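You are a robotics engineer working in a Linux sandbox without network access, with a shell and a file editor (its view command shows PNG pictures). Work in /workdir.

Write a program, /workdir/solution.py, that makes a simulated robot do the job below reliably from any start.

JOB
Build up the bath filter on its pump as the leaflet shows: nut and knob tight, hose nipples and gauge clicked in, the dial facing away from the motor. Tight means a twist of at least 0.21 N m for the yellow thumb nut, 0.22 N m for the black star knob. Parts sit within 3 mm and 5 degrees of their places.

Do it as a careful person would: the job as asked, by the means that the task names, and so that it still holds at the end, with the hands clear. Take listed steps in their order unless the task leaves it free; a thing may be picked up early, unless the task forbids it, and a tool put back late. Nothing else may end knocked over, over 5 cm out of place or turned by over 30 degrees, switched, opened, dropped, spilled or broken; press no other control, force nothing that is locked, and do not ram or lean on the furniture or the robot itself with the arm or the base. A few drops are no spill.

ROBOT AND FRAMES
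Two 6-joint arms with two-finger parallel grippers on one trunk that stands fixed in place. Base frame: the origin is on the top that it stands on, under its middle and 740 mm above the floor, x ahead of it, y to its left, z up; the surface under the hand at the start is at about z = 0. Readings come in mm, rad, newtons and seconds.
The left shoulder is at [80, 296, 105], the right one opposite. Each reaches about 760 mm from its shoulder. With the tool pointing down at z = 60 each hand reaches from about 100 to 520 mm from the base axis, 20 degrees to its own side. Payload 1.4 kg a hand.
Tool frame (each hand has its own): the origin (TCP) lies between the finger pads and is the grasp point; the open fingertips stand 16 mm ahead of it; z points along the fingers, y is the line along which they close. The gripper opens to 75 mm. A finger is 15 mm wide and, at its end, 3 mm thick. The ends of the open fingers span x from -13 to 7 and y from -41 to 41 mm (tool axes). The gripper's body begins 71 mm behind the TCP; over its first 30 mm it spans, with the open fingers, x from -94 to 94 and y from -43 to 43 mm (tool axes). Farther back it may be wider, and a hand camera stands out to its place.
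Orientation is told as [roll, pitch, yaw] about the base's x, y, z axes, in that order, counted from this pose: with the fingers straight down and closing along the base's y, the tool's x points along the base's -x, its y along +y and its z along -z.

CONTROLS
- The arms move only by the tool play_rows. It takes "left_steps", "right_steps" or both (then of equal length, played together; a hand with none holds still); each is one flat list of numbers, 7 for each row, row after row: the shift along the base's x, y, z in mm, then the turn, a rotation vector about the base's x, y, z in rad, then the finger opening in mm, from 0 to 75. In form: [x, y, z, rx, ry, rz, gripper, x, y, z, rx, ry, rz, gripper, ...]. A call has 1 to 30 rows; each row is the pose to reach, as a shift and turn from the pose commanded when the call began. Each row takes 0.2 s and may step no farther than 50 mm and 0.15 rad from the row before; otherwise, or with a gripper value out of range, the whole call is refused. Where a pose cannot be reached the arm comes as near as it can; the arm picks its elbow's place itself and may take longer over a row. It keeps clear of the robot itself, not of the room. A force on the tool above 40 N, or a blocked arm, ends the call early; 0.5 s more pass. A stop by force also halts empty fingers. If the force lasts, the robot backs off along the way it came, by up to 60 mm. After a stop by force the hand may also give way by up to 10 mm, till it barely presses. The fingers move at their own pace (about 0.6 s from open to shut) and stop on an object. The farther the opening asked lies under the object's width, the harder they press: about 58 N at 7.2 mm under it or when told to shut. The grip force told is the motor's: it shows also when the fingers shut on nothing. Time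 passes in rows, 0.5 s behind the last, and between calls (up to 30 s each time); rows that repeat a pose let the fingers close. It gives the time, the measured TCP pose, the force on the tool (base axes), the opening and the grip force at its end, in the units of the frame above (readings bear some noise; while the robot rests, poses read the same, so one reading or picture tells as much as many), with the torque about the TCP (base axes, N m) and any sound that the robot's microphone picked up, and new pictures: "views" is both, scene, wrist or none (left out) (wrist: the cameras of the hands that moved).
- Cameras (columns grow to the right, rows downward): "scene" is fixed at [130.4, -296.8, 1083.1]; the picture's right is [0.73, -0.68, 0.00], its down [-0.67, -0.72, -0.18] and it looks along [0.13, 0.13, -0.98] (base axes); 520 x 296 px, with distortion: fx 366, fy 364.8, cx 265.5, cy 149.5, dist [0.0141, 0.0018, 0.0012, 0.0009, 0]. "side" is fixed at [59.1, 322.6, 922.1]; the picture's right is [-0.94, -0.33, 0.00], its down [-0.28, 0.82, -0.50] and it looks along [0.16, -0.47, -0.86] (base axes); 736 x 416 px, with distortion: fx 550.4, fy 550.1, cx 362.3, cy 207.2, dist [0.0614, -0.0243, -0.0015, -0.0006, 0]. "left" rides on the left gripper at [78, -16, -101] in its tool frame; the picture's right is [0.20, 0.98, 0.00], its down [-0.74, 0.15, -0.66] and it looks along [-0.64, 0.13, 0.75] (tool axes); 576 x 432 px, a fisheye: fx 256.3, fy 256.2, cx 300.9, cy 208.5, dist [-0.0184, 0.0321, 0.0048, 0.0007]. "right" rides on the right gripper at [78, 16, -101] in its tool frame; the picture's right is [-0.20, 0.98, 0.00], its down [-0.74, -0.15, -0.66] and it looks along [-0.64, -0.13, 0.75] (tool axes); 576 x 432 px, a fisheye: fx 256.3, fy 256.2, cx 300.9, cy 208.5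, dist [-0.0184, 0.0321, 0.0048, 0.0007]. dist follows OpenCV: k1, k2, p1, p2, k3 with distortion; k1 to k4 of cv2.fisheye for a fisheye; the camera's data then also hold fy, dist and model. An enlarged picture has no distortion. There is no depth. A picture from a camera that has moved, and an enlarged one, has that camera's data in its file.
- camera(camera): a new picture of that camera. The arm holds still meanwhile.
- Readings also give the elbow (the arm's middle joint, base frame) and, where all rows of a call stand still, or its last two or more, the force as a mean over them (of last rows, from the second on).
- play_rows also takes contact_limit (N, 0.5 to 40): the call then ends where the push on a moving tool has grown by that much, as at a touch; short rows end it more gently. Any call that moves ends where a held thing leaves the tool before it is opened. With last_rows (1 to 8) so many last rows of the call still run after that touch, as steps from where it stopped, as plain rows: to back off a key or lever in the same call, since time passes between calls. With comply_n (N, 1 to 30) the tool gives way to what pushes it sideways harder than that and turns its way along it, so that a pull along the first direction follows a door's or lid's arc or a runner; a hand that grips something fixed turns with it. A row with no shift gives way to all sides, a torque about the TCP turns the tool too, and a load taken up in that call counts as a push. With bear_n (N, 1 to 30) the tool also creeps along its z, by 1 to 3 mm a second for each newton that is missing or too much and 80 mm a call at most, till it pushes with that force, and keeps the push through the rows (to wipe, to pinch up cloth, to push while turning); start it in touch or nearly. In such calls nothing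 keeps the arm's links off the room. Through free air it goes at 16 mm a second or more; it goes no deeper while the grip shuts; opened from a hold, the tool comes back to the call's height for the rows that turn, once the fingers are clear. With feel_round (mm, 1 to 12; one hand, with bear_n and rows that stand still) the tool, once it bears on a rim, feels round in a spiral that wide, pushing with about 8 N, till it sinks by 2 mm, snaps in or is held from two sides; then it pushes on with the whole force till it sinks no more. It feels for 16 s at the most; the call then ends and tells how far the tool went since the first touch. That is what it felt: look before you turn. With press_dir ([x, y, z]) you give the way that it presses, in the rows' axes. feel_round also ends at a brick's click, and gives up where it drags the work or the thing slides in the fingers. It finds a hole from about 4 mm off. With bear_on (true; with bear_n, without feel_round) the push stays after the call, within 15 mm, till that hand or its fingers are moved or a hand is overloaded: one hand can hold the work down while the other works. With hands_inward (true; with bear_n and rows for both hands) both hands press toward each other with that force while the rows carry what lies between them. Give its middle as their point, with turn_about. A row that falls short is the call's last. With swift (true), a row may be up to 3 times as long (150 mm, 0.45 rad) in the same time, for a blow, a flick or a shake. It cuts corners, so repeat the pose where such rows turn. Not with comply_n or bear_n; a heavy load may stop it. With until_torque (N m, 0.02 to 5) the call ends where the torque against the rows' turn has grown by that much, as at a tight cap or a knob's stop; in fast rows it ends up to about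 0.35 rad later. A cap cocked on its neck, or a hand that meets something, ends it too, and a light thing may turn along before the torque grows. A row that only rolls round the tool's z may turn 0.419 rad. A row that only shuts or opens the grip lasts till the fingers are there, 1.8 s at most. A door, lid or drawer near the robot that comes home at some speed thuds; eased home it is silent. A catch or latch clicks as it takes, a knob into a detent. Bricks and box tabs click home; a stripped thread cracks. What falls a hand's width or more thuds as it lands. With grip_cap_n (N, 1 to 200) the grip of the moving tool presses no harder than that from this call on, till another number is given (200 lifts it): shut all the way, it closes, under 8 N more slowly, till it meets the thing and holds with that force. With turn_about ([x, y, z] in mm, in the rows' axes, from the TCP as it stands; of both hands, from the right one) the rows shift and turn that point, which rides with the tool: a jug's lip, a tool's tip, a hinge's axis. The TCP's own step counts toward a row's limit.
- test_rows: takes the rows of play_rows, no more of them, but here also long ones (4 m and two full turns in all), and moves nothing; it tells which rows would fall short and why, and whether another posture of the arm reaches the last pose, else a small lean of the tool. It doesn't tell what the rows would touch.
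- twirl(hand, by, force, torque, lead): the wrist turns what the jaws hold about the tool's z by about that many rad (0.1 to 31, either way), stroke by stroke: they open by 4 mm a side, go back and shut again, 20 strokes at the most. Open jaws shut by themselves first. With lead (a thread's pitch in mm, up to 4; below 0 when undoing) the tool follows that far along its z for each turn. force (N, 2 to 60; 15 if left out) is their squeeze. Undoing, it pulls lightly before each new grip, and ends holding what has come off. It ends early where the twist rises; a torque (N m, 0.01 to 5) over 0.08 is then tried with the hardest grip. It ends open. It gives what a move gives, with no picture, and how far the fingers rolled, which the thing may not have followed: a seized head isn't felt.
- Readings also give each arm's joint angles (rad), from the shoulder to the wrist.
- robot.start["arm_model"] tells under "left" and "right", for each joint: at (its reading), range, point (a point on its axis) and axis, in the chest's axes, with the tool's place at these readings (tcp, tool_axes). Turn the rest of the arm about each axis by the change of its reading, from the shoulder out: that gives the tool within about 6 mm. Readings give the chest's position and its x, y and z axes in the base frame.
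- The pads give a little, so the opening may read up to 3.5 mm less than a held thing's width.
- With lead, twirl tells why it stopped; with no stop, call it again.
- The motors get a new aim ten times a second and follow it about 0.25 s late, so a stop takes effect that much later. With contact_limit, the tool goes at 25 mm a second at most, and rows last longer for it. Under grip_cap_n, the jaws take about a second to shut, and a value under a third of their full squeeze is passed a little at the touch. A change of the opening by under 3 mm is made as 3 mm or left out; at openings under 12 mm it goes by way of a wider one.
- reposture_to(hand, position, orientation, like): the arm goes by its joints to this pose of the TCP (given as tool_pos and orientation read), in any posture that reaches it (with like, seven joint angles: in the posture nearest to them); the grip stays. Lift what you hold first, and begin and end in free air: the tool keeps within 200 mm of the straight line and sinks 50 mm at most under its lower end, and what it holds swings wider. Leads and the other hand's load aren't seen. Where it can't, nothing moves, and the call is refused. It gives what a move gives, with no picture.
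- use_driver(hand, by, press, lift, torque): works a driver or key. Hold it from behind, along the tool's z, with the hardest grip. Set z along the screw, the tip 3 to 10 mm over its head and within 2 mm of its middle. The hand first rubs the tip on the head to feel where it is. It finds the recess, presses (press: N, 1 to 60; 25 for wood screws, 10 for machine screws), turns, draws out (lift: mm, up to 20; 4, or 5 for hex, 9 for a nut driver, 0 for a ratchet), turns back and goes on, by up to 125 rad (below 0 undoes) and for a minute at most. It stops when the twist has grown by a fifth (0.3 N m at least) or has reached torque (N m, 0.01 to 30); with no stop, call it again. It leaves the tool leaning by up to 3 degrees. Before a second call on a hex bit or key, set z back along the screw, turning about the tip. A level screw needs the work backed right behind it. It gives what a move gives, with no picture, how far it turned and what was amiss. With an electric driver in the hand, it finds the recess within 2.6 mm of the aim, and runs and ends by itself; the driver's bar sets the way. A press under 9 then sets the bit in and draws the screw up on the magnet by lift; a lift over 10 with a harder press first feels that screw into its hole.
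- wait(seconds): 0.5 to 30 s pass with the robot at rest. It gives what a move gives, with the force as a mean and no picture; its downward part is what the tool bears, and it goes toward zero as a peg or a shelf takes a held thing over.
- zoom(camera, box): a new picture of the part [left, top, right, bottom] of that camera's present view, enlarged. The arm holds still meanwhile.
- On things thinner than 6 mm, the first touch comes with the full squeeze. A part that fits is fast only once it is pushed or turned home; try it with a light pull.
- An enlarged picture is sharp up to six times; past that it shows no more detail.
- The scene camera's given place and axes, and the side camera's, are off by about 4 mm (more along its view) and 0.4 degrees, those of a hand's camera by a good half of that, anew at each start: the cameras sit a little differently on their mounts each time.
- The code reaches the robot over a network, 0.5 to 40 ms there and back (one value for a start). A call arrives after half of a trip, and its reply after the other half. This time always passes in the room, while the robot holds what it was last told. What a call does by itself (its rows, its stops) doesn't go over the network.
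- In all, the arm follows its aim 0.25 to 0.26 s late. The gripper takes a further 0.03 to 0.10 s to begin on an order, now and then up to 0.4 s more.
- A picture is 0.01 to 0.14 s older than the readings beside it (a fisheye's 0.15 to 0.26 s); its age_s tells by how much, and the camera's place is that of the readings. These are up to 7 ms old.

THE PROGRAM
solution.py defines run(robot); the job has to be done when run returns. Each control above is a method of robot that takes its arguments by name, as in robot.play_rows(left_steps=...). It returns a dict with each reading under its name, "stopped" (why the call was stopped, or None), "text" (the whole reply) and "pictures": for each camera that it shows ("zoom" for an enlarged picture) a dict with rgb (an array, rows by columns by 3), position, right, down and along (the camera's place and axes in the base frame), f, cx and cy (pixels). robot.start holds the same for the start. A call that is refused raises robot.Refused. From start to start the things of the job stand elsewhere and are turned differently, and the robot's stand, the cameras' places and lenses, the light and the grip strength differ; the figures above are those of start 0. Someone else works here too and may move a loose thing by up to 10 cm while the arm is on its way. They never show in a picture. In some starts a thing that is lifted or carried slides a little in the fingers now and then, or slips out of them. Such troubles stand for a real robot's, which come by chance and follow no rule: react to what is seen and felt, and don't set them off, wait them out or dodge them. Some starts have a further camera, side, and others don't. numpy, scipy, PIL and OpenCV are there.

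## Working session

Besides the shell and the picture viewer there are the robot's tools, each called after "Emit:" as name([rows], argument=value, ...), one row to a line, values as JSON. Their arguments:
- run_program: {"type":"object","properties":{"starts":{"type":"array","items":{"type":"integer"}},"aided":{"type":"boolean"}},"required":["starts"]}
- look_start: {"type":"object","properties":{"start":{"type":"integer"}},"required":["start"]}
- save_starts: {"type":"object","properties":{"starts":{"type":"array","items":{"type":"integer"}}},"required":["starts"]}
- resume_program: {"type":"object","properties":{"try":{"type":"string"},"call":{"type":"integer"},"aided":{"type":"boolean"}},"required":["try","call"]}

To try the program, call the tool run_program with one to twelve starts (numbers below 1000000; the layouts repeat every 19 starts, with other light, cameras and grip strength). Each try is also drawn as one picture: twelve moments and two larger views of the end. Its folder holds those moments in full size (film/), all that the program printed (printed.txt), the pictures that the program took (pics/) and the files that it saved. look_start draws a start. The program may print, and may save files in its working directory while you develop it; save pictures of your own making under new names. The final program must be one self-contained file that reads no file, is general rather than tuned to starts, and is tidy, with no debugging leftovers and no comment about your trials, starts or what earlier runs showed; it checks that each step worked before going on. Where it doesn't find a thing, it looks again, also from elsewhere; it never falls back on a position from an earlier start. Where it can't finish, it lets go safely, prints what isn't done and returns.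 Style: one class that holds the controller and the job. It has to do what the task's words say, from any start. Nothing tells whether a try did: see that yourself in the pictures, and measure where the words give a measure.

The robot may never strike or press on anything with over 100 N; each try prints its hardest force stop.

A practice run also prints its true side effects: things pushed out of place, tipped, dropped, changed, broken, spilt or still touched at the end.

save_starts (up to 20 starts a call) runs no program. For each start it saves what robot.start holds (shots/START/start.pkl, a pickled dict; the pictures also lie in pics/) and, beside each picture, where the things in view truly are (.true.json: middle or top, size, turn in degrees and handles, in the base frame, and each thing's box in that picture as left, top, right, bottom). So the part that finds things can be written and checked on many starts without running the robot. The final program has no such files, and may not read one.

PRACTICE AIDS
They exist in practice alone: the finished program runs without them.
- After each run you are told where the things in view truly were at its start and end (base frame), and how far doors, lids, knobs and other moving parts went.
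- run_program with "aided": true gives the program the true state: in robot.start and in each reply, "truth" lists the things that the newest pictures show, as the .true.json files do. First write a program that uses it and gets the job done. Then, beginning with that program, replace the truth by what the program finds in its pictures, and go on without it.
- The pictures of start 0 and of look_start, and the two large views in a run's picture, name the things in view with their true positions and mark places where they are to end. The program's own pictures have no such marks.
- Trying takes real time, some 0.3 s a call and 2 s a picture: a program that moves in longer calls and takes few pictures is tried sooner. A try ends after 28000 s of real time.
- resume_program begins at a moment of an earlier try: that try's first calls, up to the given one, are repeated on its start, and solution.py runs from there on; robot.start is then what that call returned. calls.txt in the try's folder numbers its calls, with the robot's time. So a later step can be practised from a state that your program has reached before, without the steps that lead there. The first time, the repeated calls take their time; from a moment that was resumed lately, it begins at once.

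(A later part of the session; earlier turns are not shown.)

```bash
cd /workdir && cat dev/p4_kinds.py dev/p6_plan.py dev/p9_job.py
```

```text
# By kind of part. Height is counted as it lies on the bench, and so is where the fingertips hold it.

FITTINGS = ("nipple", "gauge")
MIDDLE = {"disc": 4, "nut": 7, "sleeve": 40, "lid": 7, "knob": 20, "nipple": 27, "gauge": 33.4}
SIZE = {"disc": 26, "nut": 19, "sleeve": 52, "lid": 33, "knob": 25, "nipple": 29, "gauge": 38}
HEIGHT = {"disc": 8, "nut": 14, "sleeve": 80, "lid": 14, "knob": 29, "nipple": 19, "gauge": 20}
HOLD = {"disc": 1.2, "nut": 3, "sleeve": 45, "lid": 5.5, "knob": 14, "nipple": 1.8, "gauge": 2.5}
HIGH_HOLD = {"disc": 2.5, "nut": 7, "sleeve": 62, "lid": 7, "knob": 20}
BREADTH = {"disc": 46, "nut": 31, "sleeve": 59, "lid": 59, "knob": 34}
SQUEEZE = {"disc": 25, "nut": 25, "sleeve": 20, "lid": 25, "knob": 25, "nipple": 40, "gauge": 40}
# The share of its edges that a sound fit finds in a picture; with less than FAIR times that, a thing isn't there
SUPPORT = {"disc": 0.75, "nut": 0.68, "sleeve": 0.5, "lid": 0.8, "knob": 0.7, "nipple": 0.6, "gauge": 0.64, "pump": 0.88}
FAIR = 0.7
PITCH = {"nut": 1.55, "knob": 1.25}
# How far over its seat a part is let go, or comes to rest before it is screwed or pushed home
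LOOSE = {"disc": 1.5, "nut": 9.7, "sleeve": 0.5, "lid": 1.5, "knob": 7.6, "nipple": 6, "gauge": 6}
OPEN = 75.0
TURNS = np.arange(0, 360, 10) * DEG
FINE_TURNS = np.arange(0, 360, 4) * DEG
SPOTS = np.array([(x, y, 0) for x in range(40, 620, 30) for y in range(-690, 691, 30)], float)


def resting(kind, x, y, yaw=0.0):
    """The pose of a part on the bench. A fitting lies with its plug toward the heading `yaw`."""
    if kind in FITTINGS:
        lying = pose(axes=rotation(UP * np.pi) @ rotation([0, np.pi / 2, 0])) @ pose(-UP * MIDDLE[kind])
        return flat_pose(x, y, HEIGHT[kind] / 2, yaw) @ lying
    return flat_pose(x, y, 0, yaw)


def middle(part):
    return carry(part.pose, UP * MIDDLE[part.kind])


def apart(part, other):
    return np.linalg.norm((middle(part) - middle(other))[:2])


def landmarks(kind):
    """A few points of a part that a camera should see."""
    return np.outer((20, 30, 42, 54), UP) if kind in FITTINGS else ring(UP * HEIGHT[kind], BREADTH[kind] / 2, 4)[:, :3]


def levelled(part):
    """The pose of a part on the bench without the tilt that a fit leaves, and a round one unturned."""
    frame = resting(part.kind, 0, 0, bearing(-part.pose[:3, 2]) if part.kind in FITTINGS else 0)
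    return shifted(frame, middle(part) - carry(frame, UP * MIDDLE[part.kind]))


def holding(frame, grip, turn, rise=0.0):
    """The tool's pose that holds a part over a place, turned about the vertical."""
    return shifted(swung(frame @ invert(grip), frame[:3, 3], UP * turn), UP * rise)


def entry(step):
    """How far over its seat a part is just clear of the rod or of its port."""
    return (DECK if step.kind in FITTINGS else ROD_TOP) + 4 - step.seat[2]


def hover(kind):
    """How far over its grasp the hand stops to look at a part."""
    return HEIGHT[kind] - HOLD[kind] + 25


def pinch(point, tips, yaw, lean):
    """The tool's pose that grips across a vertical line through the point, with the fingertips at a height."""
    axes = tool_axes(yaw, lean)
    lowest = max(7 * np.sin(lean), -4.8 * np.sin(lean)) + 16 * np.cos(lean)
    return pose(np.r_[(point - axes @ (1 + 4 * lean, 0, 16))[:2], tips + lowest], axes)


def grasp(kind, lean, width, at=0.0, turn=0, tilt=0, tips=None, spare=12):
    """A way to hold a part that rests on the bench: `grip` is the part's pose in the tool's frame.

    The fingers close on the part's axis `at` that far from its foot. Angles are in degrees.
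    """
    frame, gape = resting(kind, 0, 0), min(width + spare, OPEN)
    point, roll = carry(frame, UP * at), heading(turn * DEG) * tilt * DEG
    tool = swung(pinch(point, tips or HOLD[kind], turn * DEG, lean * DEG), point, roll)
    lowest = min(carry(tool, finger_corners(side, gape))[:, 2].min() for side in (-1, 1))
    tool = shifted(tool, rotation(roll) @ UP * max(1.2 - lowest, 0) / np.cos(tilt * DEG))
    return SimpleNamespace(grip=invert(tool) @ frame, at=at, width=width, gape=gape, lean=lean)


# Grasps in which a part can be fitted, plain ones to carry it across the bench, and some for tight or far places

FITTING_LEANS = {"disc": (15, 23, 31), "nut": (15, 23, 31), "sleeve": (30, 38), "lid": (18, 26, 34),
                 "knob": (20, 28, 36)}
TO_FIT = {kind: [grasp(kind, lean, BREADTH[kind]) for lean in leans] for kind, leans in FITTING_LEANS.items()}
TO_FIT["nipple"] = [grasp("nipple", lean, 11, 41) for lean in (32, 40)]
TO_FIT["gauge"] = [grasp("gauge", lean, 40, DIAL) for lean in (30, 38)]

PLAIN_LEANS = (-15, 0, 15, 30, 38, 45)
TO_CARRY = {kind: [grasp(kind, lean, width) for lean in PLAIN_LEANS] for kind, width in BREADTH.items()}
TO_CARRY["nipple"] = [grasp("nipple", lean, 19, 22.4, turn) for lean in PLAIN_LEANS for turn in (0, 180)]
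TO_CARRY["gauge"] = [grasp("gauge", lean, 40, DIAL, turn) for lean in PLAIN_LEANS
                     for turn in (0, -22, 22, 180, 158, 202)]

ALL_LEANS = (-30, -20, -10, 0, 10, 20, 30, 38, 45)
TO_FREE = {kind: [grasp(kind, lean, width, tips=HIGH_HOLD[kind], spare=7) for lean in ALL_LEANS]
           for kind, width in BREADTH.items()}
TO_FREE["nipple"] = [grasp("nipple", lean, width, at, turn, tilt, spare=8)
                     for width, at, turn, low, high in ((19, 22.4, 0, -30, 45), (19, 22.4, 180, -30, 45),
                                                        (11, 44, 0, 10, 45), (11, 44, 180, -30, 20),
                                                        (10, 6, 0, -30, 10), (10, 6, 180, 30, 45))
                     for lean in ALL_LEANS if low <= lean <= high
                     for tilt in ((0, -12, 12) if width > 15 else (0, -15, 15, -28, 28))]
TO_FREE["gauge"] = ([grasp("gauge", lean, 40, DIAL, turn + more, tilt, tips, 8)
                     for lean, tilt, tips in [(lean, 0, 10) for lean in ALL_LEANS + (50,)] + [(54, -14, 3), (54, 14, 3)]
                     for turn in (0, 180) for more in (0, -18, 18, -35, 35, -50, 50)]
                    + [grasp("gauge", lean, 10, 9, turn, tilt, spare=9) for turn, low, high in ((0, -30, 30), (180, 10, 45))
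                       for lean in ALL_LEANS if low <= lean <= high for tilt in (0, -20, 20)])

# To screw, turn or push a part that stands in its place: its width there, the fingertips' height, the lean,
# and the tool's yaws from the way the part faces where not any will do. A gauge is taken by its faces or its rim.

TO_TURN = {"nut": [(31, 3, lean, None) for lean in (15, 23, 31)],
           "knob": [(34, 14, lean, None) for lean in (15, 22, 30)],
           "nipple": [(11, 40, lean, None) for lean in (10, 0, 20, 30)],
           "gauge": [(width, tips, lean, yaws) for width, tips, yaws in ((20, 53, (90, 270)), (40, 43, (0, 180)))
                     for lean in (10, 0, -10, 20, 30)]}


def leaflet_step(name, kind, tint, *seat, matt=False):
    return SimpleNamespace(name=name, kind=kind, tint=tint, seat=np.array(seat, float), matt=matt)


# The leaflet's steps, each with the place of the part's foot in the pump's frame

STEPS = [leaflet_step("first blue grid", "disc", "blue", 0, 0, 56),
         leaflet_step("white disc", "disc", "light", 0, 0, 64, matt=True),
         leaflet_step("second blue grid", "disc", "blue", 0, 0, 72),
         leaflet_step("carbon disc", "disc", "dark", 0, 0, 80),
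         leaflet_step("third blue grid", "disc", "blue", 0, 0, 88),
         leaflet_step("steel plate", "disc", "light", 0, 0, 96),
         leaflet_step("thumb nut", "nut", "yellow", 0, 0, 104),
         leaflet_step("sleeve", "sleeve", "clear", 0, 0, DECK),
         leaflet_step("lid", "lid", "light", 0, 0, 124),
         leaflet_step("star knob", "knob", "dark", 0, 0, 138),
         leaflet_step("gauge", "gauge", "dark", *PORTS["gauge"], DECK - PLUG_LENGTH),
         leaflet_step("blue nipple", "nipple", "blue", *PORTS["blue nipple"], DECK - PLUG_LENGTH),
         leaflet_step("red nipple", "nipple", "red", *PORTS["red nipple"], DECK - PLUG_LENGTH)]

    # Planning

    def plan_pick(self, hand, kind, frame, way, solids):
        """The cost and the turn about the vertical at which a part is easiest to see and take at a place."""
        turns = (0.0,) if kind in FITTINGS else TURNS
        runs = [[holding(frame, way.grip, turn, rise) for rise in (0, hover(kind))] for turn in turns]
        hidden = self.unseen(hand, [run[1] for run in runs], kind, frame, solids)
        cost, best = self.easiest(hand, runs, self.probes(hand, way.gape), solids, 6 * hidden)
        return cost, turns[best]

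    def plan_fit(self, hand, step, way, solids):
        """The cost and the turn about the vertical at which a part is easiest to bring to its seat."""
        lowest = max(76 - step.seat[2], 0) if step.kind == "disc" else 0
        turns = FINE_TURNS if step.kind in FITTINGS else TURNS
        runs = [[holding(self.pump @ pose(step.seat), way.grip, turn, rise) for rise in (lowest, entry(step) + 14)]
                for turn in turns]
        askew = np.abs(turns - np.pi) * (step.kind == "gauge")
        cost, best = self.easiest(hand, runs, self.probes(hand, way.gape), solids, askew)
        return cost, turns[best]

    def spots(self, part, centre):
        """Free places on the bench for a part, those near a point first."""
        solids = packed(stand_solids(self.foot) + bench_solids(self.pump)[1:] + pump_solids(self.pump)
                        + ([] if self.leaflet is None else leaflet_solids(self.leaflet))
                        + [solid for other in self.loose() if other is not part
                           for solid in shape_solids(other.kind, other.pose)])
        room = np.array([gaps(solids, np.r_[place + 8 * UP, SIZE[part.kind]][None]).min() for place in SPOTS])
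        on_bench = (np.abs(carry(invert(self.pump), SPOTS)[:, :2]) < (320, 540)).all(1)
        order = np.argsort(np.linalg.norm(SPOTS - centre, axis=1) - 3 * np.minimum(room, 45))
        return [SPOTS[k] for k in order if room[k] > 15 and on_bench[k] and self.bare[k]]

    def takes(self, part, frame, options):
        """The plans to take a part at a place, the cheapest first, from options of (cost, hand, grasp)."""
        solids, plans = {hand: self.solids(hand, part, folded=True) for hand in HANDS}, []
        for cost, hand, way in options:
            more, turn = self.plan_pick(hand, part.kind, frame, way, solids[hand])
            if more < np.inf:
                plans.append(SimpleNamespace(cost=cost + more, part=part, hand=hand, way=way, turn=turn, spot=None))
        return sorted(plans, key=lambda each: each.cost)

    def ferries(self, part, ways, onward, headings):
        """Plans to lay a part down at a place from which one of the `onward` options can take it."""
        picks = self.takes(part, levelled(part), [(3.0, hand, way) for hand in HANDS for way in ways])[:8]
        solids, plans = {hand: self.solids(hand, part, folded=True) for hand in HANDS}, []
        foot = self.foot[min(onward, key=lambda each: each[0])[1]]
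        reach = 520 if picks and picks[0].way.lean > 45 else 370
        for count, place in enumerate(self.spots(part, foot + reach * unit((middle(part) - foot) * (1, 1, 0)))[:50]):
            if not picks or count >= 6 and len(plans) >= 4:
                break
            for turn in headings if part.kind in FITTINGS else (0,):
                spot = resting(part.kind, *place[:2], bearing(place - foot) + turn * DEG)
                for then in self.takes(part, spot, onward)[:1]:
                    for pick in picks:
                        cost = self.plan_pick(pick.hand, part.kind, spot, pick.way, solids[pick.hand])[0]
                        if cost < np.inf:
                            plans.append(SimpleNamespace(**vars(pick) | {"cost": pick.cost + cost + then.cost,
                                                                         "spot": spot}))
        return plans

    def plan(self, step, parts):
        """Which part to take, and how; with a `spot` where it first has to be laid down anew."""
        kind = step.kind
        fits = [(self.plan_fit(hand, step, way, self.solids(hand, folded=True))[0], hand, way)
                for hand in HANDS for way in TO_FIT[kind]]
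        fits = [each for each in fits if each[0] < np.inf]
        if not fits:
            raise RuntimeError(f"no arm can get to the place of the {step.name}")
        least, fitter, _ = min(fits, key=lambda each: each[0])
        plans = [plan for part in parts for plan in self.takes(part, levelled(part), fits)]
        relay = [(least + 20, fitter, way) for way in TO_CARRY[kind][::2]]
        for enough, ways, onward, headings in ((10, TO_CARRY[kind], fits, (0, -35, 35, -70, 70)),
                                               (22, TO_FREE[kind], fits, (0, -35, 35, -70, 70)),
                                               (99, TO_CARRY[kind] + TO_FREE[kind], relay, range(0, 360, 30))):
            if not any(plan.cost < least + enough for plan in plans):
                plans += [plan for part in parts for plan in self.ferries(part, ways, onward, headings)]
        if not plans:
            raise RuntimeError(f"no hand can take the {step.name} where it lies")
        return min(plans, key=lambda each: each.cost)

    def plan_turn(self, step, part, wanted):
        """How to take hold of a part that stands in its place, and how much of a wanted turn that allows."""
        seat, count = carry(self.pump, step.seat), round(abs(wanted) / (5 * DEG))
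        yaws = bearing(part.pose[:3, 0]) + np.copysign(5 * DEG, wanted) * np.arange(72)
        shortfall = np.arange(count, -1, -1) * (1.0 if step.kind == "gauge" else 0.4)
        shortfall[:min(count, 3)] = np.inf
        plans = []
        for hand in HANDS:
            solids = self.solids(hand, part, folded=True)
            for rank, (width, tips, lean, starts) in enumerate(TO_TURN[step.kind]):
                by_rim, probes = starts == (0, 180), self.probes(hand, width + 10)
                if by_rim and count < 3:
                    continue
                runs = [[pinch(seat, seat[2] + tips + rise, yaw, lean * DEG) for rise in (0, 24)] for yaw in yaws]
                costs = np.array([self.easiest(hand, [run], probes, solids)[0] for run in runs])
                costs += 8 * self.unseen(hand, [run[1] for run in runs], step.kind, pose(seat), solids)
                for start in np.array(starts or range(0, 360, 5)) // 5:
                    along = np.maximum.accumulate(np.roll(costs, -start)[:count + 1]) + shortfall
                    plans.append(SimpleNamespace(
                        cost=along.min() + 0.5 * rank + 2 * (hand not in self.calibrated), hand=hand,
                        width=width, tips=tips, lean=lean * DEG, yaw=yaws[start],
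                        turn=wanted * along.argmin() / count if count else wanted,
                        last=along.argmin() == count and not by_rim))
        best = min(plans, key=lambda each: each.cost)
        if best.cost == np.inf:
            raise RuntimeError(f"no hand can get at the {step.name} in its place")
        return best

    # The job

    def recover(self):
        """Lays down what is held, gets the arms out of the way and looks the bench over anew."""
        for hand in HANDS:
            part = self.load[hand]
            if part is not None and not self.holds(hand):
                self.load[hand] = None
                self.parts = [other for other in self.parts if other is not part]
            if self.load[hand] is None and self.state[hand + "_finger_force"] > 3:
                self.grip(hand, self.width(hand) + 10)
            if self.tool(hand)[2, 3] < 200:
                self.play(hand, [shifted(self.tool(hand), 20 * UP)], pace=15)
            if self.load[hand] is not None:
                self.lay_aside(hand)
            self.fold(hand)
        self.note(self.overview())

    def lay_aside(self, hand):
        part, solids = self.load[hand], self.solids(hand)
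        part.grip = part.taken = part.way.grip
        for place in self.spots(part, self.foot[hand] + (340, 0, 0))[:60]:
            for turn in range(0, 360, 30) if part.kind in FITTINGS else (0,):
                spot = resting(part.kind, *place[:2], bearing(place - self.foot[hand]) + turn * DEG)
                if self.plan_pick(hand, part.kind, spot, part, solids)[0] < 8:
                    return self.put_down(hand, spot)
        raise RuntimeError(f"there is no place to lay the {part.kind} down")

    def do(self, step):
        """Does one step of the leaflet, anew where something goes wrong."""
        part = None
        for left in range(5, -1, -1):
            try:
                if left < 5:
                    self.recover()
                part = part or self.set_in(step)
                if step.kind in PITCH:
                    self.screw(step, part)
                elif step.kind in FITTINGS:
                    self.push_home(step, part)
                return
            except (RuntimeError, self.robot.Refused) as trouble:
                print(f"{step.name}: {trouble}")
                if not left:
                    raise

    def build(self):
        try:
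            self.survey()
            while self.steps:
                self.do(self.steps[0])
                self.steps.pop(0)
        except (RuntimeError, self.robot.Refused) as trouble:
            print(f"Not done: {', '.join(step.name for step in self.steps)} ({trouble})")
        for hand in HANDS:
            try:
                if self.load[hand] is not None:
                    self.lay_aside(hand)
                self.fold(hand)
            except (RuntimeError, self.robot.Refused) as trouble:
                print(f"The {hand} arm is not put away: {trouble}")


def run(robot):
    Builder(robot).build()
```

```bash
cd /workdir && cat dev/p7_survey.py dev/p4b_find.py
```

```text
    # Surveying the bench

    def fold(self, hand):
        rest = forward(self.base[hand], RESTING)[0]
        miss = step_between(self.tool(hand), rest)
        if np.linalg.norm(miss[:3]) > 25 or np.linalg.norm(miss[3:]) > 0.15:
            self.travel(hand, rest)

    def stretch(self, hand, swings, reach, lean):
        """Reaches out high over the bench, at the first of the swings (away from the other arm) that is clear."""
        for swing in np.sign(self.foot[hand][1]) * np.array(swings):
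            tool = pose(self.foot[hand] + reach * heading(swing) + 225 * UP, tool_axes(swing, lean * DEG))
            cost = self.easiest(hand, [[tool]], self.probes(hand, OPEN), self.solids(hand))[0]
            if cost < 8 and self.try_travel(hand, tool, OPEN):
                return True
        return False

    def rise(self, hand):
        """Takes the hand up and back from where it starts, before anything is known of the bench."""
        tool = self.tool(hand)
        out = unit((tool[:3, 3] - self.foot[hand]) * (1, 1, 0))
        self.play(hand, [swung(shifted(tool, 70 * UP - 25 * out), tool[:3, 3] + 70 * UP, 0.3 * np.cross(out, UP))])
        self.fold(hand)

    def overview(self):
        """Enlarged pictures from the fixed camera that together show the bench within the arms' reach."""
        lens = self.lens["scene"]
        whole = np.array(lens["size"], float)
        spots = np.array([(x, y, 0) for x in range(-180, 830, 40) for y in range(-1000, 1001, 40)], float)
        spots = spots[np.min([np.linalg.norm(spots - foot, axis=1) for foot in self.foot.values()], 0) < 730]
        pixels = project(lens, camera_pose(lens), spots)
        low, high = np.clip(pixels.min(0), 0, whole), np.clip(pixels.max(0), 0, whole)
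        tile = whole * min(1.25 * lens["f"] / lens["position"][2], 0.5)
        counts = np.ceil((high - low) / (0.93 * tile)).astype(int)
        shots = []
        for left in np.linspace(low[0], high[0] - tile[0], counts[0]):
            for top in np.linspace(low[1], high[1] - tile[1], counts[1]):
                box = np.clip([(left, top), (left, top) + tile], 0, whole)
                if ((pixels > box[0]) & (pixels < box[1])).all(1).any():
                    picture = self.call("zoom", camera="scene", box=box.ravel().tolist())["pictures"]["zoom"]
                    shots.append((picture, self.scene_error @ camera_pose(picture)))
        return plan_view(shots, (-200, -900), (850, 900))

    def barred(self, view):
        """Where no loose part can be seen in a view straight down."""
        marks = SimpleNamespace(lens=view.lens, camera=view.camera, hidden=np.ones_like(view.hidden))
        corners = project(view.lens, view.camera, carry(self.pump, BENCH))
        cv2.fillConvexPoly(marks.hidden, corners.astype(np.int32), 0)
        solids = pump_solids(self.pump)[:2] + bench_solids(self.pump)[3:] + stand_solids(self.foot)
        solids += [] if self.leaflet is None else leaflet_solids(self.leaflet)
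        solids += [solid for part in self.parts if part.fitted for solid in shape_solids(part.kind, part.pose)]
        cover(marks, [solid_corners(solid) for solid in solids], 0)
        for hand in HANDS:
            tool, points, _ = forward(self.base[hand], self.joints(hand))
            probes = self.probes(hand, OPEN)
            links = np.vstack([link_probes(points), np.r_[points[1], 50], np.r_[points[2], 62]])
            for *centre, radius in np.vstack([links, np.c_[carry(tool, probes[:, :3]), probes[:, 3]]]):
                depth = view.camera[2, 3] - centre[2]
                if depth > radius + 20:
                    pixel = project(view.lens, view.camera, centre)[0].astype(int)
                    cv2.circle(marks.hidden, tuple(pixel), int(max(radius, 6) * view.lens["f"] / depth), 1, -1)
        return marks.hidden | view.hidden

    def loose(self):
        return [part for part in self.parts if not part.fitted and not any(part is load for load in self.load.values())]

    def note(self, view):
        """Takes in what a view straight down shows of the pump, the leaflet and the loose parts."""
        colours = colour_maps(view)
        if self.pump is None:
            self.pump = find_pump(view)
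            if self.pump is None:
                return
        if self.leaflet is None:
            self.leaflet = find_leaflet(view, self.pump)
        barred = self.barred(view)
        room = cv2.distanceTransform(1 - barred, cv2.DIST_L2, 3) * PLAN_STEP
        bare = np.float32((1 - np.max([colours[tint] for tint in colours if tint != "clear"], 0)) * (barred == 0))
        self.bare |= sample(cv2.blur(bare, (41, 41)), project(view.lens, view.camera, SPOTS)) > 0.85
        seen, loose = find_parts(view, barred), self.loose()
        for part in seen:
            part.score *= 0.7 ** sum(part.kind == other.kind and apart(part, other) < 15 for other in self.refuted)
        for part in loose:
            pixel = project(view.lens, view.camera, middle(part))
            gone = sample(room, pixel)[0] > SIZE[part.kind] and sample(cv2.blur(bare, (15, 15)), pixel)[0] > 0.7
            if not gone and not any(other.score > SURE and apart(part, other) < 25 for other in seen):
                seen.append(part)
        self.parts = [part for part in self.parts if not any(part is other for other in loose)]
        for part in sorted(seen, key=lambda part: -part.score):
            needed = any((step.kind, step.tint) == (part.kind, part.tint) and self.candidates(step)[1]
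                         for step in self.steps)
            if part.score > (0.4 if needed else SURE) and all(apart(part, other) > 20 for other in self.loose()):
                self.parts.append(part)

    def candidates(self, step, least=0.0):
        """The likeliest parts with the look of this step's part, and how many more there should be."""
        look = step.kind, step.tint
        wanted = sum((each.kind, each.tint) == look for each in self.steps)
        alike = [part for part in self.loose() if (part.kind, part.tint) == look and part.score > least]
        alike = sorted(alike, key=lambda part: -part.score)[:wanted]
        return alike, wanted - len(alike)

    def views(self):
        """Views of the bench: four from the fixed camera with the arms out of its way in turn, then from the hands."""
        for hand in HANDS:
            self.fold(hand)
        yield self.overview()
        for inward in (None, *HANDS):
            for hand in sorted(HANDS, key=lambda each: each == inward):
                if not self.stretch(hand, (-1.0, -0.7, -0.4) if hand == inward else (1.1, 0.8, 0.5, 0.2, -0.1), 340, 30):
                    self.fold(hand)
            yield self.overview()
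        for hand in HANDS:
            for swing in (0.0, -0.8, 0.8, -1.5, 1.5):
                self.use(hand)
                if self.stretch(hand, [swing], 250, 15):
                    yield self.glance(hand)

    def glance(self, hand):
        """What a hand's camera sees of the bench, as a view straight down."""
        picture, camera = self.call("camera", camera=hand)["pictures"][hand], self.camera(hand)
        own = make_view(picture, camera)
        cover(own, [carry(self.tool(hand), hull) for hull in hand_hulls(self.width(hand))])
        view = plan_view([(picture, camera)], camera[:2, 3] - 400, camera[:2, 3] + 400)
        mask = plan_view([(picture | {"rgb": np.dstack([255 * own.hidden] * 3)}, camera)],
                         camera[:2, 3] - 400, camera[:2, 3] + 400)
        view.hidden |= mask.lens["rgb"][..., 0] > 0
        return view

    def survey(self):
        """Finds the pump, the leaflet and as many of the parts as the fixed camera can show."""
        self.note(self.overview())
        for hand in HANDS:
            self.rise(hand)
        for _, view in zip(range(4), self.views()):
            self.note(view)
            if self.pump is None:
                raise RuntimeError("the pump is not to be seen")
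            if not any(self.candidates(step, SURE)[1] for step in self.steps):
                break

    def locate(self, step):
        """The parts that may serve for a step, searched for where they aren't known for sure."""
        def known(least):
            alike, missing = self.candidates(step, least)
            return [] if missing and least and step.matt else alike

        misled = any(part.kind == step.kind for part in self.refuted)
        for count, view in enumerate(() if known(SURE) else self.views()):
            self.note(view)
            if known(SURE) or count >= 3 and not misled and not self.candidates(step)[1]:
                break
        alike = known(SURE) or known(0)
        if step.matt:
            alike = sorted((part for part in alike if not part.shiny), key=lambda part: -part.tone[2])[:1]
        if not alike:
            raise RuntimeError(f"the {step.name} is not to be seen")
        return alike

    def use(self, hand):
        """Folds the other arm away and, the first time, learns this arm's errors from looks at the pump."""
        self.fold(HANDS[hand == "left"])
        if hand in self.calibrated:
            return
        outward, looks = bearing(self.pump[:3, 3] - self.foot[hand]), 0
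        options = [(back, lean, share) for back, lean in ((40, 25), (100, 30), (170, 38), (260, 45), (360, 50))
                   for share in (1, 0.5, 0.2)]
        for turn in (0.2, -0.7, 1.1, -0.3, 0.6):
            runs = [[pose(self.pump[:3, 3] + 210 * UP - back * heading(outward + share * turn),
                          tool_axes(outward + share * turn, lean * DEG))] for back, lean, share in options]
            cost, best = self.easiest(hand, runs, self.probes(hand, OPEN), self.solids(hand),
                                      [back / 60 + 4 * (1 - share) for back, _, share in options])
            if cost < np.inf and looks < 3:
                self.travel(hand, runs[best][0], OPEN)
                if not looks:
                    self.see_fingers(hand)
                looks += self.see_pump(hand) is not None
        self.calibrated.add(hand)


# Finding things in a view straight down

def colour_maps(view):
    """How well each pixel has each of the parts' colours, judged against the bench's own colour."""
    near = project(view.lens, view.camera, [(x, y, 0) for x in range(60, 480, 12) for y in range(-480, 400, 12)])
    near = near[within(view.hidden, near) & (sample(view.hidden, near) == 0)]
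    seen = sample(view.tones, near)
    view.bench = np.median(seen[seen[:, 1] >= np.percentile(seen[:, 1], 40)], 0)
    light, warm, green = np.moveaxis(view.tones - view.bench, -1, 0).astype(np.float32)

    def over(value, soft):
        return np.clip(0.5 + value / soft, 0, 1)

    grey = over(-warm - 0.12, 0.12) * over(warm + 0.62, 0.15)
    return {"red": over(-green - 0.17, 0.15), "yellow": over(green - 0.1, 0.1), "blue": over(-warm - 0.68, 0.3),
            "light": grey * over(light + 0.12, 0.2), "dark": grey * over(0.1 - light, 0.2), "clear": 1 + 0 * light}


def edge_maps(view):
    """The doubled direction of the edge at each pixel, as two maps that fade where there is none."""
    dy, dx = np.gradient(view.tones, axis=(0, 1))
    xx, xy, yy = (dx * dx).sum(2), (dx * dy).sum(2), (dy * dy).sum(2)
    weight = (view.hidden == 0) / (xx + yy + 0.02 ** 2)
    return np.float32((xx - yy) * weight), np.float32(2 * xy * weight)


def gathered(view, image, points, weights):
    """At each pixel, the weighted mean of an image over points that are laid round it."""
    eye = view.camera[:3, 3]
    offsets = points[:, :2] * (1, -1) * view.lens["f"] / (eye[2] - points[:, 2:3])
    half = int(np.abs(offsets).max()) + 3
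    kernel = np.zeros((2 * half + 1,) * 2, np.float32)
    np.add.at(kernel, tuple(np.round(offsets[:, ::-1] + half).astype(int).T), weights / len(points))
    return cv2.filter2D(np.float32(image), -1, kernel, borderType=cv2.BORDER_CONSTANT)


def edge_score(view, maps, edges):
    doubled = -2 * np.arctan2(edges[:, 4], edges[:, 3]) + np.pi
    return gathered(view, maps[0], edges, np.cos(doubled)) + gathered(view, maps[1], edges, np.sin(doubled))


def find_pump(view):
    """The pump's pose from its two rings and its deck's edges, or None."""
    colours = colour_maps(view)
    decal = np.vstack([ring(UP * DECK, radius, 24) for radius in (8, 11, 2.5, 16)])
    scores = (gathered(view, colours[name], decal, np.repeat([2, 2, -1, -3], 24)) for name in ("red", "blue"))
    reds, blues = ([unproject(view, pixel, DECK) for pixel in peaks(score, 0.35, 8)] for score in scores)
    guesses = [flat_pose(*(red + blue)[:2] / 2, 0, bearing(red - blue)) @ pose((0, -60, 0))
               for red in reds for blue in blues if abs(np.linalg.norm(red - blue) - 42) < 6]
    fits = [fit(view, lambda eye: DECK_EDGES, guess, np.diag([4, 4, 0.1, 1e-3, 1e-3, 0.07]) ** 2, reach=7)
            for guess in guesses]
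    best = max(fits, key=lambda each: each.support, default=None)
    return flat_pose(*best.pose[:2, 3], 0, bearing(best.pose[:3, 0])) if best and best.support > 0.45 else None


def find_leaflet(view, pump):
    """The leaflet's pose from the lower edge of its sheet, which stands behind the pump, or None."""
    paper = np.clip((view.tones[..., 0] - view.bench[0] - 0.25) / 0.15, -1, 1) * (view.hidden == 0)
    bands = ((line((4, -208, 0), (4, 208, 0), 100), 1), (line((-5, -208, 0), (-5, 208, 0), 100), -1),
             (line((4, 214, 0), (4, 270, 0), 25), -1), (line((4, -214, 0), (4, -270, 0), 25), -1))
    points, weights = np.vstack([band for band, _ in bands]), np.hstack([[sign] * len(band) for band, sign in bands])
    window = np.zeros_like(view.hidden)
    corners = carry(pump, [(110, -250, 0), (290, -250, 0), (290, 250, 0), (110, 250, 0)])
    cv2.fillConvexPoly(window, project(view.lens, view.camera, corners).astype(np.int32), 1)
    best, frame = 0.3, None
    for yaw in bearing(pump[:3, 0]) + np.arange(-20, 20.1, 1.25) * DEG:
        score = gathered(view, paper, carry(flat_pose(0, 0, 0, yaw), points[:, :3]), weights) * window
        if score.max() > best:
            best = score.max()
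            frame = flat_pose(*unproject(view, np.unravel_index(score.argmax(), score.shape)[::-1], 0), yaw)
    return frame


def lying_pose(view, colour, kind, place):
    """How well and in which pose a fitting's outline (a gauge's stem) fits the colour round a place."""
    along = np.arange(2, 53, 2.5)
    wall = np.interp(along, (15, 16, 29, 30), (5, 9.5, 9.5, 5.4))
    rows = [(0 * along, side * (wall + more), along, weight + 0 * along)
            for side in (-1, 1) for more, weight in ((-2.5, 2), (2.5, -2))]
    marks = np.vstack([np.transpose(row) for row in rows] + [[(0, y, z, -4) for y in (-3, 0, 3) for z in (-3, 57)]])
    span = np.arange(-6, 7.0)
    if kind == "gauge":
        marks, span = np.array([(0, y, z, 1) for y in (-3, 3) for z in range(3, 24, 2)], float), np.zeros(1)
    shifts = np.stack(np.meshgrid(span, span), -1).reshape(-1, 2)
    frames = [resting(kind, *(place + heading(yaw) * (ANCHOR[kind] - MIDDLE[kind]))[:2], yaw)
              for yaw in np.arange(0, 360, 5) * DEG]
    scores = np.array([sample(colour, shifts[:, None] + project(view.lens, view.camera, carry(frame, marks[:, :3])))
                       @ marks[:, 3] / len(marks) for frame in frames])
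    turn, shift = np.unravel_index(ndimage.gaussian_filter1d(scores, 1.5, 0, mode="wrap").argmax(), scores.shape)
    return scores[turn, shift], shifted(frames[turn], np.r_[shifts[shift] * (1, -1), 0] * PLAN_STEP)


def sleeve_pose(view, pixel):
    """How well and where the sleeve fits a ring that is either its top or its foot."""
    spread = np.diag([4, 4, 0.1, 1e-3, 1e-3, 1e-3]) ** 2
    found = max((fit(view, edges_of("sleeve"), resting("sleeve", *unproject(view, pixel, height)[:2]), spread)
                 for height in (0, HEIGHT["sleeve"])), key=lambda each: each.support)
    return found.support, found.pose


def find_parts(view, barred):
    """Things on the bench that look like parts, the likeliest first; none with its middle on a barred pixel."""
    colours, maps, found = colour_maps(view), edge_maps(view), []
    for kind, (rims, radii, tints) in FACES.items():
        top = HEIGHT[kind] * (0.6 if kind == "nipple" else 1)
        face = np.vstack([ring(UP * top, radius, 16)[:, :3] for radius in radii])
        edges = [ring(UP * top, radius, int(4 * radius)) for radius in rims]
        shape = edge_score(view, maps, np.vstack(edges)) if edges else 1.0
        for tint in tints:
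            scores = shape * gathered(view, colours[tint], face, 1) * (barred == 0)
            for pixel in peaks(scores + 1e-3 * cv2.blur(scores, (9, 9)), 0.3, 8, 8):
                place, score = unproject(view, pixel, top) * (1, 1, 0), scores[pixel[1], pixel[0]]
                frame = pose(place)
                if kind in FITTINGS:
                    match, frame = lying_pose(view, colours["yellow" if kind == "gauge" else tint], kind, place)
                    score *= 1.2 * match
                elif kind == "sleeve":
                    match, frame = sleeve_pose(view, pixel)
                    score = (score + match) / 2
                tone = np.median(sample(view.tones, project(view.lens, view.camera, face + place)), 0) - view.bench
                found.append(SimpleNamespace(kind=kind, tint=tint, pose=frame, pixel=pixel, tone=tone, score=score,
                                             fitted=False, shiny=False))
    kept = []
    for each in sorted(found, key=lambda each: -each.score):
        if all(np.linalg.norm(each.pixel - other.pixel) > 16 and apart(each, other) > 20 for other in kept):
            kept.append(each)
    return kept


def mirrors(view, frame):
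    """Whether a light disc's side takes on the bench's colour, as steel does; None where the side is hidden."""
    eye = view.camera[:3, 3]
    ways = np.array([heading(bearing(eye - frame[:3, 3]) + turn) for turn in np.linspace(-0.8, 0.8, 15)])
    warmth = []
    for radius, height in ((23, 4), (16, 8), (29, 0)):
        points = frame[:3, 3] + radius * ways + height * UP
        pixels = project(view.lens, view.camera, points)
        shown = within(view.hidden, pixels) & (sample(view.hidden, pixels) == 0) & ~blocked(view.screens, eye, points)
        if shown.sum() < 6:
            return None
        warmth.append(np.median(sample(view.tones, pixels[shown])[:, 1]))
    side, top, bench = warmth
    return bench - side < 0.43 * (bench - top)


def stem_turned(view, frame):
    """A lying gauge's pose, turned about its round case till its stem covers the most brass."""
    def silhouette(frame, hulls):
        marks = SimpleNamespace(lens=view.lens, camera=view.camera, hidden=np.zeros_like(view.hidden))
        cover(marks, [carry(frame, hull) for hull in hulls], 0)
        return marks.hidden > 0

    *stem, case = hull_points(SHAPES["gauge"])
    dial, free = carry(frame, UP * DIAL), (view.hidden == 0) & ~silhouette(frame, [case])
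    brass = np.clip(((view.tones - np.median(view.tones[free], 0)) / (0.5, 0.25, 0.1)).max(2) - 1, -1, 1) * free
    brass *= (np.linalg.norm(dial - view.camera[:3, 3]) / view.lens["f"]) ** 2
    turn = max(range(-40, 41), key=lambda turn: brass[silhouette(swung(frame, dial, UP * turn * DEG), stem)].sum()
               - 12 * (turn != 0))
    return swung(frame, dial, UP * turn * DEG)


# Seen from above: the radii of a part's round edges, those at which its colour shows, and its colours

FACES = {"disc": ((22.8, 6.8), (11, 18), ("blue", "light", "dark")), "nut": ((15.6, 6.6), (9, 13), ("yellow",)),
         "lid": ((29, 5), (12, 23), ("light",)), "knob": ((17,), (3, 11), ("dark",)),
         "sleeve": ((26.3, 30.3), (10,), ("clear",)), "nipple": ((), (3, 7), ("red", "blue")),
         "gauge": ((20,), (3, 13), ("dark",))}
ANCHOR = {"nipple": 22.4, "gauge": DIAL}
```

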